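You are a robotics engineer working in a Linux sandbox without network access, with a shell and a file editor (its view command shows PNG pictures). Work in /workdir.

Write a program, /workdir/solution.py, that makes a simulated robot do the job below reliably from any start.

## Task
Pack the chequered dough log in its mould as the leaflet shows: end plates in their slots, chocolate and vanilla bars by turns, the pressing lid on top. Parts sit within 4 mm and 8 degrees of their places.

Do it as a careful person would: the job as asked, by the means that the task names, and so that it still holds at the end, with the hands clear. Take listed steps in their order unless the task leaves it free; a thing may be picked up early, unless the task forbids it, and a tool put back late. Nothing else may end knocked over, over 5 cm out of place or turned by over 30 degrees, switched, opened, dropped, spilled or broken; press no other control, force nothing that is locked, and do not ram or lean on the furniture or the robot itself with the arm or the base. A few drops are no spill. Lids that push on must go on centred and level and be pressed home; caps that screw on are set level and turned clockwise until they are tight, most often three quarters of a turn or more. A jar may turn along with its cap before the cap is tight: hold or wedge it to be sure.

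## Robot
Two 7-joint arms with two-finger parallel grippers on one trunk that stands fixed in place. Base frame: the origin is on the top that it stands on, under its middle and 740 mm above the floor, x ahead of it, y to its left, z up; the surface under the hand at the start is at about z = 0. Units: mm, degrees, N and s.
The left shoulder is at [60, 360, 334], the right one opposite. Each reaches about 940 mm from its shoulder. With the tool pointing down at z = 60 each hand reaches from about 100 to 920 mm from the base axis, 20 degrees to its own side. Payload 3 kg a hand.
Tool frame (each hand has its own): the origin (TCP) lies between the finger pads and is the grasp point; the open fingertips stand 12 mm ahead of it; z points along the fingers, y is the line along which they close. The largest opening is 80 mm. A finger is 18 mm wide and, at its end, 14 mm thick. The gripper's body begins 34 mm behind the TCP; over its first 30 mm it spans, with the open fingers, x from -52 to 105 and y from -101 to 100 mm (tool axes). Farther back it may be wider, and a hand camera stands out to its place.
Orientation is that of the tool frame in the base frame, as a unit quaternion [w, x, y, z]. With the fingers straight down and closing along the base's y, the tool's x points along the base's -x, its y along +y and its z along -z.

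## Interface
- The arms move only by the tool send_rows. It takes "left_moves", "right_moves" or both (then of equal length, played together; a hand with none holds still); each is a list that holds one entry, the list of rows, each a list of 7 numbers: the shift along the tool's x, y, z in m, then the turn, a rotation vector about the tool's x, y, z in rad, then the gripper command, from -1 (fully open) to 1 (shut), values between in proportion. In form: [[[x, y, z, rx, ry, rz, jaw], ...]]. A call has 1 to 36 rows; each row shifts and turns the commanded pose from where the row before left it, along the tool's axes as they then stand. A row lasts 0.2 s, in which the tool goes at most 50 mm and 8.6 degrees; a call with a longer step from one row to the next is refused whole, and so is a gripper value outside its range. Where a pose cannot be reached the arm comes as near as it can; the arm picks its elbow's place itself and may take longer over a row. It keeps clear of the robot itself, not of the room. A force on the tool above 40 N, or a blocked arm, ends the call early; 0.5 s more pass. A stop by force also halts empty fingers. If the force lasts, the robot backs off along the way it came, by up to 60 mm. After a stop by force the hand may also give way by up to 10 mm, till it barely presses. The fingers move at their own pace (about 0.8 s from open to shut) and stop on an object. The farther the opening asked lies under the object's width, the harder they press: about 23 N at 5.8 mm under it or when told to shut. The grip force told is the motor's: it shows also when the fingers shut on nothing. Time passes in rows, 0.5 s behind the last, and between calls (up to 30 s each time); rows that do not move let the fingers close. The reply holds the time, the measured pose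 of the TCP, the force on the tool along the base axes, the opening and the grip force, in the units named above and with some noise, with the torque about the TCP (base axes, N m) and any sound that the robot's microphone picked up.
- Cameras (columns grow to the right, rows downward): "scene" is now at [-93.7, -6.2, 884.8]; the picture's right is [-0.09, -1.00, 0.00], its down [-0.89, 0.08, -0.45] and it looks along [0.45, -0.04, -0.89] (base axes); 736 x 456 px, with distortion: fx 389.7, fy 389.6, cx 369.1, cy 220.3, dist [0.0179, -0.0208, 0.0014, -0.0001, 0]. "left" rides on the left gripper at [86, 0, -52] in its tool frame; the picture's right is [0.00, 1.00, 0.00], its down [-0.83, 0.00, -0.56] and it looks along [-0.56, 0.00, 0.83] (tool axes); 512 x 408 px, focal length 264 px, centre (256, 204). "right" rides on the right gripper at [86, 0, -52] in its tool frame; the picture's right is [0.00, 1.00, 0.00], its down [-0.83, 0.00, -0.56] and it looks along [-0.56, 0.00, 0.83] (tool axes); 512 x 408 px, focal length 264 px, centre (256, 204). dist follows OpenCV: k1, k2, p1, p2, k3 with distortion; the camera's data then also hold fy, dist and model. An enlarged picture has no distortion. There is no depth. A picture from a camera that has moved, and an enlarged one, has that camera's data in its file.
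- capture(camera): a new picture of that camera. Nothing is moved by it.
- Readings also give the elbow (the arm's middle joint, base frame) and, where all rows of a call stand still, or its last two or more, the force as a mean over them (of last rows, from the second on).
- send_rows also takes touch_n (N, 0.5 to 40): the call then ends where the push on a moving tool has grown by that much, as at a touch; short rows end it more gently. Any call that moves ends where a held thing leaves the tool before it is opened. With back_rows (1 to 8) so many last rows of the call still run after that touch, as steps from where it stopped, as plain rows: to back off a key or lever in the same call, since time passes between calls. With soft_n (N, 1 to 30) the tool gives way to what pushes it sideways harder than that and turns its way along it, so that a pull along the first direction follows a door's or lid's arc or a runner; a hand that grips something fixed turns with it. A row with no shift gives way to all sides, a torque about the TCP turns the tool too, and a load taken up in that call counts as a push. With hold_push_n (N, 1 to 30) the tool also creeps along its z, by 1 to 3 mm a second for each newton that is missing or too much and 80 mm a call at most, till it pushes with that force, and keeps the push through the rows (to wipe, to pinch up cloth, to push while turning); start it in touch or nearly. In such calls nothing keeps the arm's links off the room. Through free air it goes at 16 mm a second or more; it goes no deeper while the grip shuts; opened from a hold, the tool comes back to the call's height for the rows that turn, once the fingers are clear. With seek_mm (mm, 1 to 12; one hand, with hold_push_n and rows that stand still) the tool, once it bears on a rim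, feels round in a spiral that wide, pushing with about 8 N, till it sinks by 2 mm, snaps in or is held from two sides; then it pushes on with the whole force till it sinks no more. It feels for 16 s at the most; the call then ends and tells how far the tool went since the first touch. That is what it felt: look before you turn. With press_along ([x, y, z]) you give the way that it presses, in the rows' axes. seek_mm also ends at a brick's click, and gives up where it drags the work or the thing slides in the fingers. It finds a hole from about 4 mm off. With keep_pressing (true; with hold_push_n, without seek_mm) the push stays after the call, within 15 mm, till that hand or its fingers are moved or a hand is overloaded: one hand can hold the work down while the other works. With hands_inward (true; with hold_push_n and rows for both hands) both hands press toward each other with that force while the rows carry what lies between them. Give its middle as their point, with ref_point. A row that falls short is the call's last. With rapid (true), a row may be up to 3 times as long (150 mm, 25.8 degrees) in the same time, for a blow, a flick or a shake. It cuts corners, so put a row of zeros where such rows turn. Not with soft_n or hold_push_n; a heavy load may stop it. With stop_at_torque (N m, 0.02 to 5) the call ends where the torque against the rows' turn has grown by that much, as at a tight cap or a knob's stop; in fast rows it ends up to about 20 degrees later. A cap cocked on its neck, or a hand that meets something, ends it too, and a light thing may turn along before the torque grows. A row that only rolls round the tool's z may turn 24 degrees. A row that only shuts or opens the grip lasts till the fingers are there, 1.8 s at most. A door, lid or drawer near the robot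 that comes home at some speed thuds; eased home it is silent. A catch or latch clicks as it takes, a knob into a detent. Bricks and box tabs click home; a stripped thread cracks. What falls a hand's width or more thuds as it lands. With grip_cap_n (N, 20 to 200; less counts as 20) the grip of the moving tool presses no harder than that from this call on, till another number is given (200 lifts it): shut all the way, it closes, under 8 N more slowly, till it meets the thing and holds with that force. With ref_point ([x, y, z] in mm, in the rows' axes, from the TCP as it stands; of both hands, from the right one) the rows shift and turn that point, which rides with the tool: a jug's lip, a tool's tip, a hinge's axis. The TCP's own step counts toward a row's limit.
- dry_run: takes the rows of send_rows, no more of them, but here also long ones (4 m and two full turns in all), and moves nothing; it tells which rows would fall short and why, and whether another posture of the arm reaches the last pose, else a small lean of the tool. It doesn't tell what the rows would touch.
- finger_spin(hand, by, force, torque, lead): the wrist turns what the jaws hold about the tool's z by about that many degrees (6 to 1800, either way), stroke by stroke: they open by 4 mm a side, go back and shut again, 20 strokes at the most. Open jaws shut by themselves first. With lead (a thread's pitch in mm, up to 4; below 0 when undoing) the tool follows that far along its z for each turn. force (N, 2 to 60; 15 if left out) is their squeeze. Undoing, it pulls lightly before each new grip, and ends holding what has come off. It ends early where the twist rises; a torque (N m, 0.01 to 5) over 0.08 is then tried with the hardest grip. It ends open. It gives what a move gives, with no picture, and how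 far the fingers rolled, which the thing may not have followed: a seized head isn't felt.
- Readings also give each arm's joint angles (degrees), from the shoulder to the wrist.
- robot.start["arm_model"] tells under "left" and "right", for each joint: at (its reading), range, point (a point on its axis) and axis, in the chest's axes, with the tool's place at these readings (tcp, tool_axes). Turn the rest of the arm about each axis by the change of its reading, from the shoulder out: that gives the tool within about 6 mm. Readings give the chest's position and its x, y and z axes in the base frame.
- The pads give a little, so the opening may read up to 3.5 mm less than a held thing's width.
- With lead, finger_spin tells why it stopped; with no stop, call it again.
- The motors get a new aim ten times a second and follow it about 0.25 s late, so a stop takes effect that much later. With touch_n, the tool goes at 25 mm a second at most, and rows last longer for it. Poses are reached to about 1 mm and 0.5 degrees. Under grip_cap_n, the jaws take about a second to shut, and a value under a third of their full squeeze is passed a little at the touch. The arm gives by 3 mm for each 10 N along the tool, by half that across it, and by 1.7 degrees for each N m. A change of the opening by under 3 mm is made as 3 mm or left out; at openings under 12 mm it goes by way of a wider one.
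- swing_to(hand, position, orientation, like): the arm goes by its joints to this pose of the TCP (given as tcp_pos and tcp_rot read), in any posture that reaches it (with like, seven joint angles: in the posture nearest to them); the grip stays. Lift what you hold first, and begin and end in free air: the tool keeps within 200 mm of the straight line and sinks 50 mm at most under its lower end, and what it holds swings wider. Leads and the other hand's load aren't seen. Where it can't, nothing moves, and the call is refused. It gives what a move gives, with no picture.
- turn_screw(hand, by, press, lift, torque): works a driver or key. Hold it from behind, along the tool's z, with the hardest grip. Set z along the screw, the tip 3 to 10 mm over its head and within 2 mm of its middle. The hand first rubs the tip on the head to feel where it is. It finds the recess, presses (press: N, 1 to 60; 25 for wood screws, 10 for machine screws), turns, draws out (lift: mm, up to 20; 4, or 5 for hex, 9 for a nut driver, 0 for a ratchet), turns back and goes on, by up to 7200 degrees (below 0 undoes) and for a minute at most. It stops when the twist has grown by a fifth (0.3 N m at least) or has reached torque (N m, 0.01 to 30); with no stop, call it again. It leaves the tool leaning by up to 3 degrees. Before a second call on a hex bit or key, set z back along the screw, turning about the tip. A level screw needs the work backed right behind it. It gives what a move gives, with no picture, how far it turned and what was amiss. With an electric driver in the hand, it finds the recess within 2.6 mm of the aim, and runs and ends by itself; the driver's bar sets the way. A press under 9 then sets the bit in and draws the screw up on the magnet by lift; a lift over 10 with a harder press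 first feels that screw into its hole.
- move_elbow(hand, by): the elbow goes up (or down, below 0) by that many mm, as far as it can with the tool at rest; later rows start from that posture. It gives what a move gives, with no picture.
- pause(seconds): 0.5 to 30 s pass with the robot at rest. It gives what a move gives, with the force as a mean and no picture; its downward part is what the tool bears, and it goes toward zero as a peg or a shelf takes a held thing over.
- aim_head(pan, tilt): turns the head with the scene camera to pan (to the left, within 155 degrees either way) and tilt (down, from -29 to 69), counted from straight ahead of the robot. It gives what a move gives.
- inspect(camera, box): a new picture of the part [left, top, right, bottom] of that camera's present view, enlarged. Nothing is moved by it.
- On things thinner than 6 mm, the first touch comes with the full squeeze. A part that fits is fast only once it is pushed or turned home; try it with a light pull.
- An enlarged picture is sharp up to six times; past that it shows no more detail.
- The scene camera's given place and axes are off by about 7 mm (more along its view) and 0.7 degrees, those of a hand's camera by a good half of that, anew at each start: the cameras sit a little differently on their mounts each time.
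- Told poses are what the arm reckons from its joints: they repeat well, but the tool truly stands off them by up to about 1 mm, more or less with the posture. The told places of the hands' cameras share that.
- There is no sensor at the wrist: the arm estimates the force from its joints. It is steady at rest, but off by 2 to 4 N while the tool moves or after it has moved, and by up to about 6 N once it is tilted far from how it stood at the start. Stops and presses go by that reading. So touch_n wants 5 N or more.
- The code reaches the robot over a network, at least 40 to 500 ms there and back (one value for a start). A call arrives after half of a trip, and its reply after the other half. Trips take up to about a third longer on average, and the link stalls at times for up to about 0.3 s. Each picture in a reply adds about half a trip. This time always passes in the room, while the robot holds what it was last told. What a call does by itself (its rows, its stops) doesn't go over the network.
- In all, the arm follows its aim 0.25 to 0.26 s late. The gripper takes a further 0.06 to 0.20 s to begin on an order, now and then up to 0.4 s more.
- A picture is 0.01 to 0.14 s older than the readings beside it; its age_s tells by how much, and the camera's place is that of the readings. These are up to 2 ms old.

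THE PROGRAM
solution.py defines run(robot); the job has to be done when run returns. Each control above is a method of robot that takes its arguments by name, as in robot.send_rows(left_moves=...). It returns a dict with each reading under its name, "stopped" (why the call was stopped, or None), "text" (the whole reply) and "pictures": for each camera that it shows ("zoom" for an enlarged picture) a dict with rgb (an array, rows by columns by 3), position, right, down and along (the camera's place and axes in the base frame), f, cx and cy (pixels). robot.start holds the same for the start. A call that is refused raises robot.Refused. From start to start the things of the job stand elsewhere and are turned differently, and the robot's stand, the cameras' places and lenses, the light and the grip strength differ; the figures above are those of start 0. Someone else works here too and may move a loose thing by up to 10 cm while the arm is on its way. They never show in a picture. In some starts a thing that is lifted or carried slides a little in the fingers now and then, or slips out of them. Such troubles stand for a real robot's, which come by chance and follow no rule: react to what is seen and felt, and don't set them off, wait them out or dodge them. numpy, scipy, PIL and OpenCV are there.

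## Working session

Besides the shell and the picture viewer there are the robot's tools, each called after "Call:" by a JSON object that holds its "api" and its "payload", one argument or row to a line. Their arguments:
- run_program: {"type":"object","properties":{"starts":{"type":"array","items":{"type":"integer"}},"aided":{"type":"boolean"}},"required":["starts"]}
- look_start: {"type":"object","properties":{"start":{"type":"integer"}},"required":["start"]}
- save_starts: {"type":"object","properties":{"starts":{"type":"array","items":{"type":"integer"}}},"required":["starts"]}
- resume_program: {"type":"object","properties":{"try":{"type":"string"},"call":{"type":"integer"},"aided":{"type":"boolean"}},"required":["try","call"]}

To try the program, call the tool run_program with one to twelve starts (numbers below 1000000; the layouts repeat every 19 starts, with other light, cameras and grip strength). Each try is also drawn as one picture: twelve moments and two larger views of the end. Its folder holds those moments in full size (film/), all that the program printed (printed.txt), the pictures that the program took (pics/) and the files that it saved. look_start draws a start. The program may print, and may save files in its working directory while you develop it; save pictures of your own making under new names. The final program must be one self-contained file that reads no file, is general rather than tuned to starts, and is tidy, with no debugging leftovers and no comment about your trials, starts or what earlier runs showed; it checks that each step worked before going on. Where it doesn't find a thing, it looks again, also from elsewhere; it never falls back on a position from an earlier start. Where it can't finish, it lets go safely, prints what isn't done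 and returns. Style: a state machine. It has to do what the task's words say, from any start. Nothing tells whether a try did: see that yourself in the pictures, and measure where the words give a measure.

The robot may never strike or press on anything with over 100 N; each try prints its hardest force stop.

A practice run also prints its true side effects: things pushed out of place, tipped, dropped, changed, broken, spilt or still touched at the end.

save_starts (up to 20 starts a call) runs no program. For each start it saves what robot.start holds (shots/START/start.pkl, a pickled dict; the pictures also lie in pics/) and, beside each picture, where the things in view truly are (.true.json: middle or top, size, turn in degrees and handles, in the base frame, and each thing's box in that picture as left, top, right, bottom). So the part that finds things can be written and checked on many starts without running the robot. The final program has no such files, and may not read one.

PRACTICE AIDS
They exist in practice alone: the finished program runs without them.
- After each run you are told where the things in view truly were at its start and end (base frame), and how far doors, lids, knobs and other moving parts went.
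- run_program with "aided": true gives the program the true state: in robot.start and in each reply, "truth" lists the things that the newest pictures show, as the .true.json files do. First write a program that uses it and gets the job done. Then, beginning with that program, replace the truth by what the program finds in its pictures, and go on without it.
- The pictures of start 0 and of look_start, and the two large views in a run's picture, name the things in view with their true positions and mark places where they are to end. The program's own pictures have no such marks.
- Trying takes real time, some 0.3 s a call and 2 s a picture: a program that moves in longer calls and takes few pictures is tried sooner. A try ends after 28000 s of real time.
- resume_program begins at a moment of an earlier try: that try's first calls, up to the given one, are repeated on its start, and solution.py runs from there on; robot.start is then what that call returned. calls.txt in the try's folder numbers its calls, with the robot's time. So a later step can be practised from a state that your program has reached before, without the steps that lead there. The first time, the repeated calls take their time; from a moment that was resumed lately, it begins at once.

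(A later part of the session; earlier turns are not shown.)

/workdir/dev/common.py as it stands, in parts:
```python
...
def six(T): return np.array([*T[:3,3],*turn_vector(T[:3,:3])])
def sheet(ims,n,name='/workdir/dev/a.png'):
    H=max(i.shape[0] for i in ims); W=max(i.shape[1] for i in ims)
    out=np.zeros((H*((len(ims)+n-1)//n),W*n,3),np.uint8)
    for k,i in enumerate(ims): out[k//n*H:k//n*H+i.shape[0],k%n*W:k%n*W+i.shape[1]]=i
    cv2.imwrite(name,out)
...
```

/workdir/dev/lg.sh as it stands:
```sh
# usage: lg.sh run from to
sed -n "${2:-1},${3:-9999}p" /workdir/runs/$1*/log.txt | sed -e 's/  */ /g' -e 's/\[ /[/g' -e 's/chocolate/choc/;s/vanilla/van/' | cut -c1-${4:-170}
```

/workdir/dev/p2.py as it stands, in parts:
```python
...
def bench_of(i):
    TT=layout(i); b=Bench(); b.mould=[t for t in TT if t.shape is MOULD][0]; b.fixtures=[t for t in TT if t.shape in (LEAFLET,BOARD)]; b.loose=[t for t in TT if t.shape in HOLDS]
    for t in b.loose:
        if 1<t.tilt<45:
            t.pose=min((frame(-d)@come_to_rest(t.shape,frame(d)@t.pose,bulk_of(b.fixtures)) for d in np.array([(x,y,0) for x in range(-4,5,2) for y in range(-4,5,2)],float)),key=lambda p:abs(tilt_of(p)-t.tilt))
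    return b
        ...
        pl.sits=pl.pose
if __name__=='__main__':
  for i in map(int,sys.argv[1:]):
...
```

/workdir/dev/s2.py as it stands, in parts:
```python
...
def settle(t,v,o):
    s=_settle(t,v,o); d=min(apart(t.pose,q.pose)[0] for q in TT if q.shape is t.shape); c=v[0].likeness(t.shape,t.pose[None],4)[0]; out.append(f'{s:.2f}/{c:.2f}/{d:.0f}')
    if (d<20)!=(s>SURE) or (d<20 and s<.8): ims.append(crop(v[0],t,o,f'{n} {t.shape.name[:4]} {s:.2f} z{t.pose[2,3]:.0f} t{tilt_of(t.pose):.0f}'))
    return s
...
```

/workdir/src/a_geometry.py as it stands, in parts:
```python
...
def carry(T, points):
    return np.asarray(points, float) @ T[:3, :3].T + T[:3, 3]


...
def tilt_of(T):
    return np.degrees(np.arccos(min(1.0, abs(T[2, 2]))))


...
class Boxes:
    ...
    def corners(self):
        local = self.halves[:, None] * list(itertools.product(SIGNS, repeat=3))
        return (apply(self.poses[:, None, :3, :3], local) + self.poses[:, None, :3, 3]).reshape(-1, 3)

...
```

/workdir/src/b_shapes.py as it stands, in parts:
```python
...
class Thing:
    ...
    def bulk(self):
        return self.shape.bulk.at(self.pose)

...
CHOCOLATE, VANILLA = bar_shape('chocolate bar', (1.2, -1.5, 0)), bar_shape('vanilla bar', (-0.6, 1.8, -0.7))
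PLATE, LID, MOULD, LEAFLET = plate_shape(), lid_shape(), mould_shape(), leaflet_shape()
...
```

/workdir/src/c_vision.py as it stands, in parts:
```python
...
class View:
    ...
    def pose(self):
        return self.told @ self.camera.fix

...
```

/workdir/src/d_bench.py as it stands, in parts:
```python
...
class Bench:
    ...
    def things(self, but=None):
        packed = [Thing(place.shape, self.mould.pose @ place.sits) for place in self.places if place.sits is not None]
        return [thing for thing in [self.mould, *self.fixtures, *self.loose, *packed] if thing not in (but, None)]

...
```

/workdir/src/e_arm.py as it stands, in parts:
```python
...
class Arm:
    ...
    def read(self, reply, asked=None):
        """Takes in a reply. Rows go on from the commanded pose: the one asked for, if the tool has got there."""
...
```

```bash
cd /workdir; grep -n '!!' runs/023_start0/log.txt runs/023_start1/log.txt; sh dev/lg.sh 023_start0 1 75 190
```

```text
runs/023_start0/log.txt:222:  !! Setback('the chocolate bar has slipped')
runs/023_start0/log.txt:359:  !! Setback('the chocolate bar has slipped')
runs/023_start1/log.txt:218:  !! Setback('the vanilla bar has slipped')
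runs/023_start1/log.txt:251:  !! Setback('the vanilla bar is no longer where it was')
runs/023_start1/log.txt:608:  !! Setback('stopped in row 5 (right hand): the held thing left the tool; the commanded pose is now the measured one')
get_bearings #0 t=0 cpu=1 None
 v9 settle mould 0.87 at [380.7 51.4 -13.7] moved [1.4 -0.7 -13.7 -0. 0. 0.4] 
 v9 settle leaflet 0.87 at [581. 77.8 -9.5] moved [-4.5 18.8 -9.5 0. -0. 0.9] 
 #12 swing right [-50. -23. 101. 130. 30. 50. 111.] off 1.5
 #13 r to [380.7 51.4 220. ] off [-0.1 -0.2 -0.3] [0.6 -0. -0. ] F [0.2, 1.1, -1.1] w 80.0 0.0
 #15 r to [380.7 51.4 160. ] off [0.3 0.9 -0. ] [0.2 0.1 0.2] F [-0.5, -1.1, -0.8] w 80.0 0.0
 #17 r to [380.7 51.4 170. ] off [-0.3 -0.1 0.2] [0.3 0.2 0.1] F [-1.4, 1.0, -1.0] w 80.0 0.0
 v14 correct_camera mould 0.91 at [370.2 48.8 -0. ] moved [-2.5 10.4 13.7 -0. -0. -0.2] err [0.2 -1.2 -0. ] 0.2 tilt 0.0/0 [-1.7 -0.8 -2.2 -0.2 0. 0.1]
 #23 swing left [-12. -16. 58. 146. 19. 44. -49.] off 2.3
 #24 l to [370.2 48.8 220. ] off [0.3 -0.1 -0.3] [0.2 0. 0.1] F [0.6, -1.8, -2.4] w 80.0 0.1
 #26 l to [370.2 48.8 160. ] off [-0.7 0.3 0.2] [0.1 0.3 -0.1] F [0.1, -1.9, -0.7] w 80.0 0.0
 #28 l to [370.2 48.8 170. ] off [-1.2 0.1 0.2] [0.1 -0.1 0. ] F [-0.8, -2.4, -2.0] w 80.0 0.0
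 v25 correct_camera mould 0.93 at [370.1 48.5 0. ] moved [-0.3 0.1 0. 0. -0. -0.5] err [0.1 -1.5 0. ] -0.4 tilt 0.0/0 [4.1 0.1 -2.2 -0.2 -0.2 0.4]
 v9 correct_camera mould 0.86 at [370.1 48.5 0. ] moved [-0. -0. -0. -0. -0. 0.] err [0.1 -1.5 0. ] -0.4 tilt 0.0/0 [-1.1 -2.9 -16.2 -0.4 0.2 0.6]
 v9 settle leaflet 0.87 at [572.6 72.5 0.4] moved [5.5 -8.2 9.9 -0. -0. -0.8] 
 v9 settle board 0.63 at [343.6 -205.3 -0. ] moved [-5.3 4.4 -0. 0. 0. -4. ] err [1.6 -2.3 -12. ] 0.0 tilt 0.0/0 
 v9 settle board 0.77 at [371.3 323. 0. ] moved [6.9 1.4 0. 0. -0. 1. ] err [2.3 -1. -5. ] -0.0 tilt 0.0/0 
 v9 settle end plate 1.00 at [437.4 -266.8 50.9] moved [2.9 2.9 -0. -0. -0. 2.4] err [-1.6 -1.8 -0.1] 0.4 tilt 0.0/0 
 v9 settle end plate 0.97 at [378.7 -263.5 50.9] moved [-3.6 0.9 -0. 0. 0. 2. ] err [-0.3 -2.5 -0.1] -0.0 tilt 0.0/0 
 v9 settle van bar 0.99 at [273. -173.2 19. ] moved [1.2 -2.8 0. 0. 0. -0.4] err [-1. -1.2 -0. ] -0.4 tilt 0.1/0 
 v9 settle van bar 1.00 at [291.2 -94.7 19. ] moved [5.1 -2.8 0. -0. 0. 1.7] err [-0.8 -0.7 -0. ] -0.3 tilt 0.0/0 
 v9 settle van bar 0.95 at [269.2 -226.8 19. ] moved [-2.3 1.6 0. 0. 0. -0.1] err [-1.8 -0.8 -0. ] -0.1 tilt 0.0/0 
 v9 settle van bar 0.98 at [257.2 -312.5 17.9] moved [3.4 2.9 8.9 1.1 -10.1 0.4] err [-1.8 -0.5 -1.1] 0.3 tilt 10.2/9 
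 v9 settle choc bar 0.99 at [421. 319.8 19. ] moved [-1.2 -0. -0. 0. 0. -2.1] err [2. -1.2 0. ] -0.1 tilt 0.0/0 
 v9 settle choc bar 1.00 at [373.5 231. 19. ] moved [1.5 1. -0. -0. 0. -0.1] err [1.5 -1. 0. ] -0.1 tilt 0.0/0 
 v9 settle choc bar 1.00 at [321. 326.8 19. ] moved [-1.3 2. -0. 0. 0. -2. ] err [2. -1.2 0. ] 0.0 tilt 0.0/0 
 v9 settle choc bar 0.92 at [262.9 253.6 19. ] moved [1.8 -3.5 -0. 0. 0. 1.5] err [0.9 -0.4 -0. ] -0.5 tilt 0.0/0 
 v9 settle choc bar 0.97 at [488.4 195.9 17.9] moved [1.2 2.5 8.9 0.1 -8.3 2.1] err [0.4 -2.1 -0.1] -0.9 tilt 8.3/9 
 v9 settle pressing lid 0.58 at [263.9 -188.9 46. ] moved [-9.1 5.1 18. -0. -0. -4. ] err [-154.1 -13.9 18. ] 9.0 tilt 0.0/0 
 v9 settle pressing lid 0.96 at [417. -176.9 28. ] moved [-0.2 0.9 0. -0. 0.1 -3. ] err [-1. -1.9 -0. ] -0.0 tilt 0.1/0 
choose #29 t=42 cpu=33 None
 plan right [437.4 -266.8 50.9] cost 6 [0. 0. 33. 0. 0. 0.] 15 0
approach #29 t=42 cpu=33 end plate 1
 #33 swing right [4. -32. 12. 158. 8. 53. -77.] off 1.2
 #34 r to [397.1 -264.2 274.4] off [0.1 -0.2 0. ] [-0. -0. -0.2] F [0.2, -0.9, 0.8] w 0.0 17.8
 #35 r to [397.1 -264.2 274.4] off [0.1 -0.1 0. ] [-0. -0. -0.1] F [0.2, -0.8, 0.8] w 15.0 0.1
 v36 settle end plate 1.00 at [439.9 -264.3 50.9] moved [2.6 -2.4 -0. -0. 0. 0.4] err [0.9 0.7 -0.1] 0.8 tilt 0.0/0 
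 v36 fit board 0.99 at [343.4 -204.2 -0. ] moved [1. 0.2 0. -0. -0. 0.4] err [1.4 -1.2 -12. ] 0.5 tilt 0.0/0 
 v36 fit board 0.00 at [371.3 323. 0. ] moved [0. 0. 0. 0. 0. 0.] err [29.3 526. -12. ] -0.0 tilt 0.0/0 
 v36 settle end plate 0.98 at [379.5 -260.9 50.9] moved [2.6 -0.6 -0. -0. -0. 0.7] err [0.5 0.1 -0.1] 0.7 tilt 0.0/0 
 v36 settle pressing lid 0.78 at [418.9 -175.3 28. ] moved [-1.5 -2. 0. 0.1 -0. 0.5] err [0.9 -0.3 -0. ] 0.4 tilt 0.1/0 
 dry every row is in reach
close_in #37 t=77 cpu=34 end plate 1
 #38 r to [439.9 -264.3 128.9] off [0.1 -0.6 -0.3] [-0.2 0. 0.1] F [-1.6, 0.5, 1.1] w 15.0 0.0
 v39 settle end plate 1.00 at [439.3 -262.7 50.9] moved [1.6 0.8 -0. 0.1 0. -0.4] err [0.3 2.3 -0.1] 0.4 tilt 0.1/0 
 dry every row is in reach
grasp #40 t=80 cpu=34 end plate 1
 #41 r to [439.4 -262.7 107.9] off [0.2 0.3 0. ] [-0.2 -0.3 0.1] F [-1.8, -0.2, 1.6] w 15.0 0.0
 #42 r to [439.3 -262.7 83.9] off [0.7 0.3 -0.4] [-0. -0.3 0.1] F [-1.4, -0.4, 1.8] w 15.0 0.1
 #43 r to [439.5 -262.6 83.8] off [-0.7 0.5 -0.5] [0.6 -0.1 0. ] F [0.4, -0.4, 0.8] w 4.7 23.4
 #44 r to [440.1 -262.4 103.5] off [0.4 -0. 0.1] [-0. -0. 0.] F [-0.5, -0.1, -2.2] w 4.6 23.1
 #45 r to [440.1 -262.4 195.6] off [0.1 -0.2 0.6] [-0. -0. 0.] F [-1.0, -0.1, -0.6] w 4.6 23.3
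 v46 settle_held end plate 0.91 at [440.4 -265.3 163.9] moved [-2. -1.2 0.6 -0.1 0.2 0.3] err [0.4 -0.3 -0.1] 0.7 tilt 0.2/0 
bring #46 t=86 cpu=35 end plate 1
 #47 r to [372. -15.6 195. ] off [0.5 -0.2 -0.3] [-0.2 0.1 0.3] F [-0.3, 0.1, 0.2] w 4.7 22.9
 #48 r to [372. -15.6 165. ] off [0.3 0.9 -0.2] [-0. 0.1 -0.2] F [-1.9, -0.4, 1.4] w 4.7 23.2
 v49 settle_held end plate 0.96 at [369.9 -15.1 133.8] moved [0.1 -0.1 0.7 -0. 0.2 -0.1] err [0.9 -0.1 0.8] 0.3 tilt 0.3/0 
 v49 fit mould 0.95 at [370.5 49.4 1. ] moved [0.9 -0.4 1. -0. -0. 0.6] err [0.5 -0.6 1. ] 0.2 tilt 0.0/0 
lower #49 t=91 cpu=35 end plate 1
 #50 r to [372.8 -14.6 165.2] off [0.3 -0.4 -0.2] [-0.1 0.3 -0.4] F [-1.1, -0.4, 1.3] w 4.6 22.8
 #51 r to [372.8 -14.6 107.2] off [0.3 0.1 0.3] [0.4 0.1 0.2] F [-1.3, -2.1, 2.1] w 4.7 23.5
 #52 r to [372.8 -14.6 106.2] off [0. 0.3 -0.2] [-0.2 -0.3 0.3] F [-1.2, -2.7, 0.8] w 4.7 23.1
 #53 r to [372.8 -14.6 94.2] off [0.1 0.1 0.3] [-0.2 -0.3 0.3] F [-2.0, -1.6, 0.3] w 4.7 23.3
 #54 r to [372.8 -14.6 94.3] off [0.1 0. -0.1] [-0.1 0.1 -0.3] F [-1.7, -1.5, -0.4] w 14.7 0.1
 #55 r to [372.9 -14.6 119.3] off [-0. 0.2 -0.7] [-0.1 0.1 -0.2] F [0.0, 0.3, -1.6] w 14.7 0.0
 #56 r to [372.9 -14.5 152. ] off [-0.3 -0.2 0. ] [0. 0.1 -0.1] F [1.1, 0.1, 0.1] w 14.7 0.1
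check #56 t=100 cpu=35 end plate 1
 #57 r to [400.5 49.4 200. ] off [0.5 0.1 0.1] [0.1 0.1 0. ] F [-1.0, -1.6, -1.6] w 14.7 0.1
 #59 r to [340.5 49.2 200. ] off [-0.2 -0.9 -0.4] [0.2 -0. 0. ] F [1.3, -1.8, -0.4] w 14.7 0.1
 v58 fit mould 0.89 at [370.5 49.3 1.2] moved [-0.1 -0. 1.2 -0. 0. -0. ] err [0.5 -0.7 1.2] 0.2 tilt 0.0/0 
 v58 best_fit end plate 0.99 at [371.1 -15.4 62.3] moved [0.4 -0.3 0.3 0.2 0.1 -0.1] err [1.1 -0.4 1.3] 0.1 tilt 0.3/0 
choose #60 t=103 cpu=36 end plate 1
choose #60 t=103 cpu=36 end plate 1
 plan right [379.5 -260.9 50.9] cost 17 [0. 0. 33. 0. 0. 180.] 15 0
approach #60 t=103 cpu=36 end plate 2
```

```bash
cd /workdir && sh dev/lg.sh 023_start0 196 260 190; echo ......; sh dev/lg.sh 023_start0 338 385 190
```

```text
 #148 l to [370.1 18.8 200. ] off [0.1 -0.3 -0.4] [-0. 0.2 -0.1] F [2.6, -1.9, -0.8] w 27.9 0.0
 #150 l to [310.1 19.2 200. ] off [0.1 -0.5 0.1] [-0.2 -0. 0. ] F [1.6, 0.3, -1.1] w 27.9 0.1
 v149 fit mould 0.94 at [370.2 48.5 -0.1] moved [-0.3 -0.1 -0.1 -0. 0. 0. ] err [0.2 -1.5 -0.1] -0.4 tilt 0.0/0 
 v149 best_fit van bar 0.89 at [371. 47.5 28.8] moved [1.3 0.2 0.1 -0.1 0.2 -0.1] err [-0. -1.5 -0.2] -0.5 tilt 0.2/0 
choose #151 t=216 cpu=46 bar 2 of layer 1
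choose #151 t=216 cpu=46 bar 2 of layer 1
 plan left [419.3 319.4 19. ] cost 17 [0. 0. 13.5 0. 0. 180. ] 28 0
approach #151 t=216 cpu=46 bar 3 of layer 1
 #153 swing left [-1. -15. 7. 153. 3. 42. -90.] off 1.5
 #154 l to [459. 316.6 222.2] off [0.1 -0.1 0. ] [-0. -0.2 0. ] F [2.0, -2.7, -2.9] w 0.0 18.4
 #155 l to [459. 316.5 222.2] off [0.1 -0.1 -0.1] [-0. -0.1 0. ] F [2.3, -2.9, -3.0] w 28.0 0.0
 v156 settle choc bar 1.00 at [418.9 320.4 19. ] moved [1. 0.5 -0. -0. -0.1 -0. ] err [-0.1 -0.6 -0. ] 0.0 tilt 0.1/0 
 v156 fit board 0.00 at [343. -205.5 -0. ] moved [0. 0. 0. 0. 0. 0.] err [-26. -529.5 -5. ] -0.1 tilt 0.0/0 
 v156 fit board 0.99 at [369.4 322.9 0. ] moved [0. -0.2 -0. -0. 0. 0.1] err [0.4 -1.1 -5. ] 0.1 tilt 0.0/0 
 dry every row is in reach
close_in #157 t=222 cpu=47 bar 3 of layer 1
 #158 l to [418.8 320.4 77.5] off [-0.1 -0.8 -0.6] [0.1 0.1 -0.2] F [2.5, -0.5, 0.9] w 28.0 0.0
 v159 settle choc bar 0.88 at [418.4 321.1 19. ] moved [0.6 0.5 0. 0. -0. -0. ] err [-0.6 0.1 -0. ] -0.0 tilt 0.0/0 
 dry every row is in reach
grasp #160 t=225 cpu=47 bar 3 of layer 1
 #161 l to [418.4 321.1 56.5] off [-0.3 -0.6 -0.2] [0.1 0.1 -0.1] F [-0.2, -0.3, 0.1] w 28.0 0.0
 #162 l to [418.4 321.1 32.5] off [-0.2 -0.2 -0.4] [0.1 0.1 -0.1] F [1.6, -1.4, -1.0] w 28.0 0.1
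 #163 l to [418.4 321. 32.4] off [-0.2 -0.1 0. ] [0. -0.4 -0.1] F [1.2, -1.8, -0.9] w 17.3 0.5
 #164 l to [418.3 320.9 52.1] off [0. -0.2 -0.5] [0. 0.2 -0.1] F [0.6, -0.8, -1.3] w 17.8 1.5
 #165 l to [418.3 320.9 144.1] off [0.4 0.2 0.5] [-0.1 0.1 -0.1] F [0.9, -0.5, -1.3] w 17.0 0.0
 v166 settle_held choc bar 0.53 at [418.8 322.8 116.7] moved [1.9 0.3 -14.3 -0.2 -48.2 0.5] err [0.8 1.8 97.7] 0.7 tilt 48.1/0 
 !! Setback('the choc bar has slipped')
recover #166 t=231 cpu=48 bar 3 of layer 1
 #167 l to [418.9 320.8 200. ] off [-0.6 -0.2 -0.6] [0. 0. 0.] F [-0.2, -1.3, -2.5] w 17.0 0.0
put_back #167 t=234 cpu=48 bar 3 of layer 1
 #168 l to [418.3 320.9 144.1] off [0.6 -0.2 -0.2] [0. 0.2 -0.1] F [0.1, -2.0, -0.5] w 17.0 0.0
 #169 l to [418.3 320.9 57.1] off [0.1 -0. -0. ] [-0. -0. -0.1] F [-0.9, -2.3, -1.4] w 17.0 0.1
 #170 l to [418.3 320.9 57.1] off [0. 0.1 -0. ] [-0. 0. -0.1] F [-1.1, -2.1, -1.4] w 28.0 0.2
 #171 l to [418.3 320.9 82.1] off [0. -0. -0.2] [0. 0.2 -0. ] F [0.1, -1.8, -2.7] w 28.0 0.0
 #172 l to [418.3 320.9 152. ] off [-0.9 -0. -0.2] [-0.1 0. -0. ] F [2.4, -0.9, -3.1] w 28.0 0.1
search #172 t=243 cpu=48 bar 3 of layer 1
 v180 fit board 0.79 at [343.4 -205.2 -0. ] moved [0.3 -0.4 -0. 0. 0. 0.1] 
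 v180 fit board 0.85 at [371.3 323. 0. ] moved [0.2 -1.9 0. 0. -0. -0.1] 
 v180 settle van bar 1.00 at [256.9 -312.5 18.5] moved [1.3 2.6 0.1 1.7 -1.2 -0.2] err [-2.1 -0.5 -0.5] 0.4 tilt 10.4/9 
 v180 settle choc bar 0.92 at [263. 253.5 19. ] moved [-0.8 -1.6 -0. 0. 0. -0.3] err [1. -0.5 0. ] -0.4 tilt 0.0/0 
 v180 settle pressing lid 0.96 at [417.1 -177. 28. ] moved [1.4 2. -0. -0.1 0. -0.5] err [-0.9 -2. -0. ] -0.0 tilt 0.1/0 
 v180 settle choc bar 1.00 at [420.1 319.4 19. ] moved [-1.7 0.9 -0. 0. 0. -2.9] err [2.1 -1.6 -0. ] -0.9 tilt 0.0/0 
choose #180 t=248 cpu=55 bar 3 of layer 1
 plan left [420.1 319.4 19. ] cost 16 [0. 0. 13.5 0. 0. 180. ] 28 0
approach #180 t=248 cpu=56 bar 3 of layer 1
 #182 swing left [72. -37. -68. 150. -43. 54. -57.] off 2.4
 #183 l to [459.5 314.8 221.7] off [-0.2 -0.1 -0.1] [0.1 -0.1 -0. ] F [1.3, -1.2, -1.5] w 0.0 18.4
 #184 l to [459.5 314.7 221.6] off [-0.1 -0.1 -0.1] [-0. 0. 0.] F [1.4, -1.1, -1.4] w 28.0 0.1
 v185 settle choc bar 0.99 at [417.9 320.5 19. ] moved [1. 2.3 -0. -0.1 -0.1 0.1] err [-0.1 -0.5 -0. ] -0.8 tilt 0.1/0 
 v185 fit board 0.00 at [343.4 -205.2 -0. ] moved [0. 0. 0. 0. 0. 0.] err [-25.6 -529.2 -5. ] 0.0 tilt 0.0/0 
 v185 fit board 0.99 at [369.2 323.5 0. ] moved [0.4 2.1 -0. -0. 0. 0.2] err [0.2 -0.5 -5. ] 0.1 tilt 0.0/0 
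 v185 settle choc bar 1.00 at [371.7 232.4 19. ] moved [-0.3 1.4 -0. 0. -0. 0.2] err [-0.3 0.4 -0. ] -0.0 tilt 0.1/0 
 dry every row is in reach
close_in #186 t=261 cpu=56 bar 3 of layer 1
 #187 l to [417.8 320.5 77.5] off [-0.4 -0.4 -0.2] [-0.2 -0.3 0.2] F [1.8, -2.7, -2.0] w 28.0 0.1
 v188 settle choc bar 0.88 at [417.7 321.3 19. ] moved [0.8 0.2 0. 0.1 -0. -0.1] err [-0.3 0.3 -0. ] -0.8 tilt 0.0/0 
 dry every row is in reach
grasp #189 t=264 cpu=57 bar 3 of layer 1
 #190 l to [417.7 321.3 56.5] off [0.4 -0.2 -0.2] [-0.2 -0.3 0.2] F [2.0, -1.8, -1.9] w 28.0 0.1
 #191 l to [417.7 321.3 32.5] off [0.8 -0.4 0.5] [-0.2 0. -0.3] F [1.5, -1.7, 0.6] w 28.0 0.1
 #192 l to [417.9 321.2 32.6] off [0.5 -0.3 0.4] [-0.1 0. -0. ] F [1.4, -1.9, 1.1] w 17.5 1.3
 #193 l to [418.5 320.9 52.9] off [-0.7 0.1 -0.6] [-0.1 0.1 0.2] F [0.0, -1.7, -2.6] w 17.5 1.3
 #194 l to [418.5 320.9 145. ] off [-0.9 -0.3 -0.1] [0. 0. 0.2] F [-1.5, -1.0, -2.9] w 17.5 0.7
 v195 settle_held choc bar 0.85 at [417.4 321.1 130.6] moved [0.1 -0.3 0. -0. -0.5 -1. ] err [-0.6 0.1 0.6] -0.7 tilt 0.5/0 
bring #195 t=271 cpu=58 bar 3 of layer 1
......
 plan right [261.2 253.8 19. ] cost 13 [0. 0. 13.5 0. 0. 180. ] 28 0
approach #254 t=350 cpu=65 bar 2 of layer 2
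 #260 swing right [19. 48. 64. 94. -46. 68. -191.] off 1.1
 #261 r to [299.7 264.6 223. ] off [0. -0.1 0. ] [0. 0. 0.] F [0.1, -1.0, -0.8] w 0.0 18.5
 #262 r to [299.7 264.6 223. ] off [0. 0. 0.] [0. 0. 0.] F [0.1, -1.0, -0.8] w 28.0 0.0
 v263 settle choc bar 0.98 at [261.9 253.5 19. ] moved [-0.5 -0.6 -0. -0. -0. 0.4] err [-0.1 -0.5 -0. ] 0.2 tilt 0.0/0 
 v263 fit board 0.44 at [343.9 -208.7 -0. ] moved [-0.3 -2.3 0. -0. -0. -0.1] err [-25.1 -532.7 -5. ] -0.3 tilt 0.0/0 
 v263 fit board 0.69 at [370.2 323.4 0. ] moved [-0. -1. 0. -0. 0. 0.4] err [1.2 -0.6 -5. ] 0.5 tilt 0.0/0 
 v263 settle choc bar 1.00 at [373.9 231.5 19.1] moved [2.2 -0.9 0.1 -0. -0. 0.5] err [1.9 -0.5 0.1] 0.5 tilt 0.1/0 
 dry every row is in reach
close_in #264 t=364 cpu=66 bar 2 of layer 2
 #265 r to [261.9 253.5 77.5] off [0.6 1.1 -0.5] [0. 0.1 0. ] F [-1.8, -1.0, -0.6] w 28.0 0.1
 v266 settle choc bar 0.88 at [262. 253. 19.] moved [-0.5 0.1 0.1 0. -0. -0. ] err [-0. -1. 0.] 0.2 tilt 0.0/0 
 dry every row is in reach
grasp #267 t=367 cpu=66 bar 2 of layer 2
 #268 r to [262. 253. 56.5] off [0.2 0. 0.1] [0. 0.1 0.1] F [0.2, -0.6, -0.2] w 28.0 0.1
 #269 r to [262. 253. 32.5] off [-0.2 0.2 -0.2] [0. 0.1 0.1] F [-1.1, -1.2, 0.3] w 28.0 0.0
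 #270 r to [261.9 253. 32.5] off [-0. 0.2 -0. ] [0. 0.1 0.1] F [-1.0, -1.2, 0.5] w 17.7 2.2
 #271 r to [261.8 253.2 52.4] off [0.6 -0.1 -0.2] [-0. -0. -0.] F [-0.7, 0.7, -0.7] w 17.8 1.7
 #272 r to [261.8 253.2 144.4] off [-0.3 -0.7 0.1] [0. -0.2 -0. ] F [0.0, -1.1, -1.9] w 17.0 0.0
 v273 settle_held choc bar 0.16 at [262.2 252.5 131.1] moved [-0.2 -0.2 0.1 0.1 -0.1 0.9] err [1.2 -1.5 112.1] 1.0 tilt 0.2/0 
 !! Setback('the choc bar has slipped')
recover #273 t=374 cpu=68 bar 2 of layer 2
 #274 r to [261.7 252.8 200. ] off [-0.3 -0.5 -0.4] [-0. 0.2 0. ] F [-0.4, 0.2, -2.4] w 17.0 0.1
put_back #274 t=377 cpu=68 bar 2 of layer 2
 #275 r to [261.8 253.2 144.4] off [-0.8 0. 0.4] [-0. -0. -0.] F [-1.7, 0.0, 0.0] w 17.0 0.0
 #276 r to [261.8 253.2 57.4] off [0.6 -0.1 -0.2] [-0. -0. -0.] F [0.2, -0.1, 0.5] w 17.0 0.0
 #277 r to [262. 253.2 57.3] off [0.5 -0.1 -0.1] [-0. 0. -0.] F [0.2, -0.1, 0.5] w 28.0 0.0
 #278 r to [262.2 253.2 82.3] off [0.6 -0.5 -0.1] [-0. 0. -0.] F [-0.7, 0.9, -2.4] w 28.0 0.1
 #279 r to [262.4 253. 152. ] off [0. -0.3 0. ] [0.1 -0.1 -0. ] F [1.4, -1.9, -1.1] w 28.0 0.0
search #279 t=386 cpu=68 bar 2 of layer 2
 v289 fit board 0.82 at [343.3 -205.3 -0. ] moved [3.1 -1.5 -0. 0. 0. 0.2] 
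 v289 fit board 0.84 at [371.3 323. 0. ] moved [-0.4 -1.1 0. 0. -0. -0.5] 
 v289 settle van bar 1.00 at [256.9 -312.4 18.5] moved [1.3 2.6 0.1 1.5 -1.2 -0.2] err [-2.1 -0.4 -0.5] 0.4 tilt 10.3/9 
 v289 settle pressing lid 0.96 at [417. -176.9 28. ] moved [1.5 2. -0. -0.1 0. -0.5] err [-1. -1.9 -0. ] -0.0 tilt 0.1/0 
 v289 settle choc bar 0.91 at [262.6 254. 19. ] moved [2.3 -3.2 -0. 0. 0. 1.8] err [1.6 0. 0. ] -0.2 tilt 0.0/0 
choose #289 t=394 cpu=73 bar 2 of layer 2
 plan right [262.6 254. 19. ] cost 13 [0. 0. 13.5 0. 0. 180. ] 28 0
approach #289 t=394 cpu=74 bar 2 of layer 2
 #293 swing right [19. 48. 65. 94. -47. 69. -191.] off 1.4
 #294 r to [301.4 264.6 222. ] off [0. 0.2 0.4] [0. -0. -0.1] F [0.2, 1.1, 1.0] w 0.0 18.4
 #295 r to [301.4 264.7 222.1] off [0. 0.1 0.2] [0. -0. -0.1] F [0.2, 1.2, 1.0] w 28.0 0.1
 v296 settle choc bar 0.96 at [261.8 253.5 19. ] moved [-0.2 0.9 0. -0. -0. 0.7] err [0.8 -0.5 0. ] 0.5 tilt 0.0/0 
 v296 fit board 0.52 at [344.8 -205.3 -0. ] moved [0.1 -1.5 0. -0. -0. -0. ] err [-24.2 -529.3 -5. ] 0.0 tilt 0.0/0 
 v296 fit board 0.74 at [370.5 323.2 0. ] moved [0.1 0.8 0. -0. 0. 0.5] err [1.5 -0.8 -5. ] 0.5 tilt 0.0/0 
 dry every row is in reach
close_in #297 t=411 cpu=74 bar 2 of layer 2
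 #298 r to [261.8 253.5 77.5] off [0.8 0.4 -0.2] [-0.1 -0.1 -0.5] F [-2.3, -0.1, 1.6] w 28.0 0.1
```

```bash
cd /workdir && grep -n '!!\|STOPPED' runs/02[01]_*/log.txt | cut -c1-200; for r in runs/02[013]_*; do echo $r $(grep -c '^grasp' $r/log.txt); done; sh dev/lg.sh 023_start1 205 262 190; echo ...; sh dev/lg.sh 023_start1 598 640 190
```

```text
runs/020_start6/log.txt:460:  !! Setback('the vanilla bar is not in the fingers')
runs/020_start6/log.txt:576:   STOPPED send_rows stopped in row 1 (right hand): the force on the tool changed by as much as was asked; the commanded pose now lies on the row's line, as far along as th
runs/020_start6/log.txt:579:   STOPPED send_rows stopped in row 1 (right hand): the force on the tool changed by as much as was asked; the commanded pose now lies on the row's line, as far along as th
runs/020_start6/log.txt:581:  !! Setback("stopped in row 1 (right hand): the force on the tool changed by as much as was asked; the commanded pose now lies on the row's line, as far along as the tool 
runs/020_start6/log.txt:621:   STOPPED send_rows stopped in row 1 (right hand): the force on the tool changed by as much as was asked; the commanded pose now lies on the row's line, as far along as th
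runs/020_start6/log.txt:623:  !! Setback("stopped in row 1 (right hand): the force on the tool changed by as much as was asked; the commanded pose now lies on the row's line, as far along as the tool 
runs/020_start6/log.txt:653:  !! Setback('the pressing lid is not in the fingers')
runs/021_start0/log.txt:151:  !! Setback('the left hand has no room at the vanilla bar')
runs/021_start0/log.txt:168:  !! Setback('the left hand has no room at the vanilla bar')
runs/021_start1/log.txt:176:   STOPPED send_rows stopped in row 1 (right hand): the force on the tool changed by as much as was asked; the commanded pose now lies on the row's line, as far along as th
runs/021_start1/log.txt:275:  !! Setback('the chocolate bar is no longer where it was')
runs/021_start1/log.txt:541:  !! Setback('the vanilla bar is not in the fingers')
runs/021_start3/log.txt:16:  !! Setback('the right camera does not show the mould where it was')
runs/021_start3/log.txt:526:  !! Setback('the right hand has no room at the chocolate bar')
runs/021_start3/log.txt:541:  !! Setback('the right hand has no room at the chocolate bar')
runs/021_start3/log.txt:554:  !! Setback('the right hand has no room at the chocolate bar')
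runs/021_start3/log.txt:568:  !! Setback('the right hand has no room at the chocolate bar')
runs/021_start3/log.txt:595:  !! Setback('the right hand has no room at the chocolate bar')
runs/021_start3/log.txt:610:  !! Setback('the right hand has no room at the chocolate bar')
runs/021_start3/log.txt:637:  !! Setback('the right hand has no room at the chocolate bar')
runs/021_start3/log.txt:666:  !! Setback('the right hand has no room at the chocolate bar')
runs/021_start3/log.txt:694:  !! Setback('the right hand has no room at the chocolate bar')
runs/021_start3/log.txt:709:  !! Setback('the right hand has no room at the chocolate bar')
runs/021_start8/log.txt:392:  !! Setback('the vanilla bar is not in the fingers')
runs/021_start9/log.txt:65:   STOPPED send_rows stopped in row 1 (right hand): the force on the tool changed by as much as was asked; the commanded pose now lies on the row's line, as far along as the
runs/021_start9/log.txt:313:  !! Setback('the left hand has no room at the vanilla bar')
runs/021_start9/log.txt:331:  !! Setback('the left hand has no room at the vanilla bar')
runs/021_start9/log.txt:346:  !! Setback('the left hand has no room at the vanilla bar')
runs/021_start9/log.txt:360:  !! Setback('the left hand has no room at the vanilla bar')
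runs/021_start9/log.txt:375:  !! Setback('the left hand has no room at the vanilla bar')
runs/021_start9/log.txt:391:  !! Setback('the left hand has no room at the vanilla bar')
runs/021_start9/log.txt:407:  !! Setback('the left hand has no room at the vanilla bar')
runs/020_start4 12
runs/020_start6 16
runs/021_start0 3
runs/021_start1 11
runs/021_start3 10
runs/021_start5 12
runs/021_start8 13
runs/021_start9 12
runs/023_start0 14
runs/023_start1 14
 v132 settle van bar 1.00 at [320.5 -421.1 18.9] moved [-2.3 1.9 -0. 0. -0. -0.6] err [-1.5 0.9 -0.1] -0.7 tilt 0.0/0 
 dry every row is in reach
close_in #133 t=192 cpu=53 bar 2 of layer 1
 #134 l to [304.1 -283.7 77.4] off [0.2 0.6 0. ] [-0.2 0.1 -0.1] F [-0.7, 2.4, -0.5] w 28.2 0.0
 v135 settle van bar 1.00 at [304.2 -283.8 18.9] moved [-0.2 0.2 0. 0.1 0. 0.1] err [-0.8 1.2 -0.1] -0.3 tilt 0.0/0 
 dry every row is in reach
grasp #136 t=196 cpu=53 bar 2 of layer 1
 #137 l to [304.2 -283.8 56.4] off [0.2 0.1 0.2] [0. 0. -0.2] F [0.9, 1.7, -0.9] w 28.2 0.0
 #138 l to [304.2 -283.8 32.4] off [-0. 0.2 -0.4] [0. 0.1 0.4] F [0.6, 1.5, 1.0] w 28.2 0.1
 #139 l to [304.2 -283.8 32.3] off [-0. 0.1 -0.3] [0. 0.1 0.3] F [0.6, 1.6, 1.2] w 17.6 2.1
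 #140 l to [304.2 -283.7 52. ] off [-0.3 -0.1 0.6] [-0. 0. 0.] F [-0.5, 0.2, 0.5] w 17.6 1.8
 #141 l to [304.2 -283.7 144.1] off [0.2 0.4 0.1] [-0. -0.1 0. ] F [0.9, 1.2, -1.8] w 17.0 0.1
 v142 settle_held van bar 0.32 at [325.4 -284.8 144.6] moved [-20.8 -0. 13.4 0. 40.6 0.1] err [20.4 -22.8 125.6] -6.2 tilt 40.7/90 
 !! Setback('the van bar has slipped')
recover #142 t=202 cpu=54 bar 2 of layer 1
 #143 l to [304.6 -283.5 200. ] off [-0.2 0. -0.1] [0. 0.1 0. ] F [0.1, 0.5, -0.6] w 17.0 0.1
put_back #143 t=205 cpu=54 bar 2 of layer 1
 #144 l to [304.2 -283.7 144.1] off [-0.2 0. 0.8] [-0. 0. 0.] F [0.1, 0.0, 0.0] w 17.0 0.1
 #145 l to [304.2 -283.7 57. ] off [0.3 -0.3 0.9] [-0. 0. 0.] F [1.4, 0.8, -0.7] w 17.0 0.1
 #146 l to [304.3 -283.8 57.3] off [0.2 -0.3 0.5] [0. 0. 0.] F [1.5, 0.7, -0.7] w 28.2 0.2
 #147 l to [304.3 -283.9 82.5] off [0.1 0.4 -0.3] [0. 0. 0.] F [0.2, 0.5, -0.4] w 28.2 0.1
 #148 l to [304.4 -283.8 152. ] off [0.3 0.5 -0.2] [0. 0. 0.] F [0.8, 1.3, -1.7] w 28.2 0.0
search #148 t=213 cpu=54 bar 2 of layer 1
 v157 fit board 0.86 at [353.8 217.9 -0. ] moved [-1. -1.3 0. 0. -0. 0. ] 
 v157 fit board 0.88 at [373.6 -315.7 -0.1] moved [-0.7 -0.8 -0. 0. -0. 0. ] 
 v157 settle van bar 0.92 at [259.7 -190.7 17.5] moved [3.1 -0.1 -0.3 0.8 -0.8 2.5] err [-1.3 1.3 -0.5] 0.3 tilt 8.3/9 
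 v157 settle choc bar 0.97 at [365.2 270.4 19. ] moved [-0.6 -1.1 0. 0.1 -0. -0.1] err [0.2 1.4 0. ] 0.1 tilt 0.0/0 
 v157 settle pressing lid 0.77 at [443.1 -263.5 27.9] moved [-1.8 -0.4 -0. -0.1 -0. -0.5] err [-1.9 1.5 -0.1] -0.1 tilt 0.1/0 
 v157 settle van bar 0.97 at [303. -260.3 18.9] moved [1. -0.3 -0. 0. 0. 2.6] err [-2. 1.7 -0.1] -0.4 tilt 0.0/90 
 v157 settle van bar 0.69 at [248.3 -174.4 33.6] moved [-12.3 2.5 2.1 3. 8.4 -3.3] err [-12.7 17.6 15.6] -0.1 tilt 8.9/9 
 v157 settle van bar 0.34 at [227.2 -465.4 9. ] moved [-9.7 0.2 0. -0. -0. -3. ] err [-94.8 -43.4 -10. ] -82.0 tilt 0.0/0 
choose #157 t=220 cpu=63 bar 2 of layer 1
 plan left [301.1 -337.9 18.9] cost 16 [0. 0. 13.5 0. 0. 0. ] 28 0
approach #157 t=220 cpu=63 bar 2 of layer 1
 #160 swing left [70. 51. 3. 57. -2. 72. -110.] off 1.7
 #161 l to [296.9 -377.1 221.2] off [-0.1 0.5 0.1] [0.1 -0. 0.1] F [0.3, 1.3, -0.1] w 0.0 26.4
 #162 l to [296.8 -377. 221.3] off [1.1 0.3 0.2] [0.1 -0. -0. ] F [0.7, 1.2, -0.6] w 28.2 0.0
 v163 settle van bar 0.95 at [301.1 -337.4 18.9] moved [-0. -0.5 0. -0.1 -0. -0. ] err [-0.9 1.6 -0.1] -0.4 tilt 0.1/0 
 v163 fit board 0.00 at [353.8 217.9 -0. ] moved [0. 0. 0. 0. 0. 0.] err [-20.2 533.9 -12. ] -2.6 tilt 0.0/0 
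 v163 fit board 0.99 at [372.9 -314.7 -0.1] moved [1. 0.8 0. 0. -0. -0. ] err [-1.1 1.3 -12.1] -0.3 tilt 0.0/0 
 v163 settle van bar 0.97 at [260.3 -190.3 17.7] moved [3.4 -0.8 -0. 0.7 -0.2 2.3] err [-0.7 1.7 -0.3] 0.1 tilt 8.9/9 
 v163 settle van bar 1.00 at [304.1 -260.7 18.9] moved [1.1 -0.4 0. -0. -0. -0.1] err [-0.9 1.3 -0.1] -0.4 tilt 0.0/90 
 dry every row is in reach
close_in #164 t=238 cpu=64 bar 2 of layer 1
 #165 l to [301.2 -337.5 77.4] off [0.5 -0.4 0.8] [-0.1 -0. -0.1] F [1.4, 0.4, 1.1] w 28.2 0.1
 v166 settle van bar 0.00 at [308.8 -342.4 18.9] moved [-8. 4.5 -0. 0.1 0. -6. ] err [-23.2 40.6 -0.1] -4.4 tilt 0.0/0 
 !! Setback('the van bar is no longer where it was')
recover #166 t=241 cpu=65 bar 2 of layer 1
 #167 l to [301.8 -337.9 200. ] off [0.5 0.5 0.6] [0.1 -0. 0. ] F [1.5, 1.4, -0.5] w 28.2 0.0
search #167 t=244 cpu=65 bar 2 of layer 1
 v176 fit board 0.87 at [353.9 217.8 -0. ] moved [-0.1 -0. -0. 0. -0. 0. ] 
 v176 fit board 0.93 at [373.9 -315.8 -0.1] moved [-1. -1. -0. 0. -0. 0.1] 
 v176 settle choc bar 0.98 at [365.2 270.3 19. ] moved [-0.7 -1. 0. 0. -0. -0.1] err [0.2 1.3 0. ] 0.1 tilt 0.0/0 
 v176 settle pressing lid 0.77 at [443. -263.7 27.9] moved [-1.8 -0.6 -0. -0.1 -0. -0.5] err [-2. 1.3 -0.1] -0.1 tilt 0.1/0 
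 v176 settle van bar 0.97 at [329.9 -380.7 18.9] moved [0.5 -5.2 -0. -0. -0. -1.4] err [-2.1 2.3 -0.1] -0.4 tilt 0.0/0 
choose #176 t=252 cpu=72 bar 2 of layer 1
 plan left [304.1 -260.7 18.9] cost 24 [0. 0. 13.5 0. 0. 0. ] 28 0
approach #176 t=252 cpu=73 bar 2 of layer 1
...
grasp #432 t=565 cpu=101 pressing lid
 #433 r to [446.1 -264.3 60.9] off [0. 0.2 0. ] [-0.1 0.2 -0.1] F [-0.8, 1.8, 0.1] w 28.2 0.0
 #434 r to [446.1 -264.3 36.9] off [-0.4 0.2 0. ] [-0.1 0.2 0. ] F [-0.7, 0.2, 0.2] w 28.2 0.0
 #435 r to [446. -264.2 36.9] off [-0.5 0.3 0.2] [-0.1 -0.4 -0.1] F [-0.7, 0.6, 0.4] w 17.6 34.1
 #436 r to [445.7 -264.1 56.9] off [0. -0.1 0.2] [-0. 0. -0.1] F [-1.4, 0.4, -0.9] w 17.6 34.1
 #437 r to [445.7 -264.1 149.1] off [0.2 0.3 -0.3] [-0. 0. -0.1] F [-1.5, 0.2, -1.6] w 17.6 33.7
 v438 settle_held pressing lid 0.88 at [444.9 -263.6 140.2] moved [-1.7 0.4 0.6 -0.2 0.3 0.3] err [-0.1 0.4 0.2] 0.5 tilt 0.3/0 
bring #438 t=572 cpu=103 pressing lid
 STOPPED send_rows stopped in row 5 (right hand): the held thing left the tool; the commanded pose is now the measured one
 #439 r to [370.8 -48.5 148.4] off [54.9 -156.8 0.6] [0. 0.1 -67.1] F [-2.4, 2.0, 0.5] w 0.0 25.8
 !! Setback('stopped in row 5 (right hand): the held thing left the tool; the commanded pose is now the measured one')
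recover #439 t=574 cpu=103 pressing lid
 #440 r to [425.6 -205.3 200. ] off [-0.2 -0.5 -0.4] [0. 0. 0.] F [-1.0, 0.5, -2.0] w 0.0 26.7
put_back #440 t=576 cpu=103 pressing lid
 #441 r to [445.7 -264.1 149.1] off [0. -0.2 0.1] [-0. -0. -0.] F [-2.9, 2.9, -2.0] w 0.0 26.8
 #442 r to [445.7 -264. 61.9] off [-0.3 -0.1 0.2] [-0. -0. -0.] F [-2.4, 0.7, -0.3] w 0.0 26.6
 #443 r to [445.7 -264.1 62. ] off [-0.2 -0.1 0.2] [-0. -0. -0.] F [-2.4, 0.7, -0.3] w 28.2 0.0
 #444 r to [445.6 -264.1 87. ] off [-0.2 0.2 0.5] [-0. -0. -0.] F [-3.1, 2.3, -1.1] w 28.2 0.1
 #445 r to [445.5 -264. 152. ] off [-0.1 0.1 0.2] [-0. -0.1 -0. ] F [-1.1, 1.3, -1.5] w 28.2 0.1
search #445 t=586 cpu=103 pressing lid
 v453 fit board 0.75 at [356.2 217.6 -0. ] moved [-4.2 -2.1 -0. 0. -0. -0.6] 
 v453 fit board 0.89 at [374.2 -315.8 -0.1] moved [0.2 1.3 -0. 0. 0. -0.4] 
 v453 settle pressing lid 0.52 at [421. -219.4 29.5] moved [1.2 -8.3 1.6 -10.1 5.9 -1.6] err [-12. 6.6 1.5] -0.1 tilt 11.7/0 
 v453 settle pressing lid 0.89 at [331.9 -69.3 38. ] moved [-1.3 -4.9 0.1 -32.6 0. 0.1] err [-101.1 156.7 10. ] 72.0 tilt 32.6/0 
 v453 settle pressing lid 0.45 at [266.5 -641.8 18. ] moved [2.2 -2.5 -0. 0. -0. 3.5] err [-166.5 -415.8 -10. ] 75.5 tilt 0.0/0 
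 v453 settle pressing lid 0.35 at [335.1 -610.1 18. ] moved [0.5 2.2 0. 0. 0. -1. ] err [-97.9 -384.1 -10. ] -29.0 tilt 0.0/0 
 v453 settle pressing lid 0.60 at [439.5 -355.9 41.9] moved [0.1 4.5 14. 0.1 -0. -3.9] err [6.5 -129.9 13.9] 68.1 tilt 0.1/0 
 #456 swing right [-30. -32. 75. 149. 42. 49. 101.] off 0.2
 v457 fit board 0.00 at [356.2 217.6 -0. ] moved [0. 0. 0. 0. 0. 0.] err [3.2 0.6 -5. ] -0.5 tilt 0.0/0 
 v457 fit board 0.65 at [375.6 -315.3 -0.1] moved [0.6 -1.4 0. -0. -0. 0.3] err [1.6 0.7 -12.1] 0.2 tilt 0.0/0 
 v457 settle pressing lid 0.93 at [434.3 -224.5 27.9] moved [-1.8 -3.1 0. -0.1 0. -2.1] err [1.3 1.5 -0.1] -0.1 tilt 0.1/0 
choose #457 t=603 cpu=114 pressing lid
 plan left [434.3 -224.5 27.9] cost 3 PUSH [38.1 12.3 0. ] -90 [0. 0. 0.] 0.0
approach #457 t=603 cpu=115 pressing lid
 #462 swing left [66. 29. -3. 95. 2. 56. -9.] off 1.9
 #463 l to [355.1 -248.1 216.1] off [-0.1 0. -0.2] [0. 0. 0.] F [-0.9, 0.8, 0.7] w 0.0 24.2
 #464 l to [355.1 -248.1 216.1] off [0. 0.1 -0. ] [0. 0. 0.] F [-0.8, 0.9, 0.7] w 0.0 24.3
 v465 settle pressing lid 0.89 at [432.8 -225. 27.9] moved [-1.6 0.1 -0. 0.2 -0. -0.4] err [-0.2 1. -0.1] -0.5 tilt 0.1/0 
 v465 fit board 0.00 at [356.2 217.6 -0. ] moved [0. 0. 0. 0. 0. 0.] err [-17.8 533.6 -12. ] -2.5 tilt 0.0/0 
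 v465 fit board 0.97 at [373.6 -316.2 -0.1] moved [-1. 2. -0. -0. -0. -0.4] err [-0.4 -0.2 -12.1] -0.2 tilt 0.0/0 
 dry every row is in reach
nudge #466 t=619 cpu=115 pressing lid
 #467 l to [354.6 -249.5 51.9] off [0.7 -0.9 -0.4] [-0. -0.3 0.1] F [-0.3, 1.3, -1.2] w 0.0 24.5
```

```bash
cd /workdir && export OMP_NUM_THREADS=1 OPENBLAS_NUM_THREADS=1 && cat > dev/p4.py <<'EOF'
exec(open('/workdir/dev/p2.py').read().split("if __name__")[0])
import matplotlib; matplotlib.use('Agg'); import matplotlib.pyplot as plt
L=[int(a) for a in sys.argv[1:]]
fig,ax=plt.subplots(2,(len(L)+1)//2,figsize=(20,9.5)); ax=ax.ravel()
for a,i in zip(ax,L):
    b=bench_of(i)
    for t in b.things():
        for P,h in zip(t.bulk.poses,t.bulk.halves):
            c=carry(P,[(-h[0],-h[1],0),(h[0],-h[1],0),(h[0],h[1],0),(-h[0],h[1],0),(-h[0],-h[1],0)])
            a.plot(-c[:,1],c[:,0],{CHOCOLATE:'brown',VANILLA:'orange',PLATE:'b',LID:'r'}.get(t.shape,'gray'),lw=1)
        if t.shape in(CHOCOLATE,VANILLA) and tilt_of(t.pose)>1: a.text(-t.pose[1,3],t.pose[0,3],f'{tilt_of(t.pose):.0f}')
    for s in(-1,1):
        for r in (85,110): a.add_patch(plt.Circle((s*360,60),r,fill=False))
    a.set_aspect('equal'); a.set_xlim(-560,560); a.set_ylim(0,600); a.set_title(str(i)); a.grid(alpha=.3)
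plt.tight_layout(); plt.savefig('dev/a.png',dpi=80)
EOF
python dev/p4.py 2 3 12 14 15 16
```

```text
Traceback (most recent call last):
  File "/workdir/dev/p4.py", line 2, in <module>
    import matplotlib; matplotlib.use('Agg'); import matplotlib.pyplot as plt
    ^^^^^^^^^^^^^^^^^
ModuleNotFoundError: No module named 'matplotlib'
```

```bash
cd /workdir && export OMP_NUM_THREADS=1 OPENBLAS_NUM_THREADS=1 && cat > dev/p4.py <<'EOF'
exec(open('/workdir/dev/p2.py').read().split("if __name__")[0])
def top_view(b,title='',extra=(),k=0.55):
    im=np.full((int(600*k),int(1120*k),3),255,np.uint8); P2=lambda c:np.stack([(560-c[...,1])*k,(600-c[...,0])*k],-1)
    def box(B,col):
        for c in B.corners.reshape(-1,8,3): cv2.polylines(im,[cv2.convexHull(np.int32(P2(c)*16))],True,col,1,cv2.LINE_AA,shift=4)
    for t in b.things():
        box(t.bulk,{CHOCOLATE:(20,40,120),VANILLA:(0,160,255),PLATE:(255,0,0),LID:(0,0,255)}.get(t.shape,(130,130,130)))
        if t.shape in(CHOCOLATE,VANILLA) and tilt_of(t.pose)>1: cv2.putText(im,f'{tilt_of(t.pose):.0f}',tuple(np.int32(P2(t.pose[:3,3]))),0,.4,(0,0,0))
    for B in extra: box(B,(0,160,0))
    for s in(-1,1):
        for r in (85,110): cv2.circle(im,tuple(np.int32(P2(np.array([60,s*360.])))),int(r*k),(0,0,0),1,cv2.LINE_AA)
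    cv2.putText(im,title,(5,20),0,.6,(0,0,0)); cv2.rectangle(im,(0,0),im.shape[1::-1],(0,0,0)); return im
if __name__=='__main__':
    sheet([top_view(bench_of(int(a)),a) for a in sys.argv[1:]],2)
EOF
python dev/p4.py 2 3 12 14 15 16
```

```text
(no output)
```

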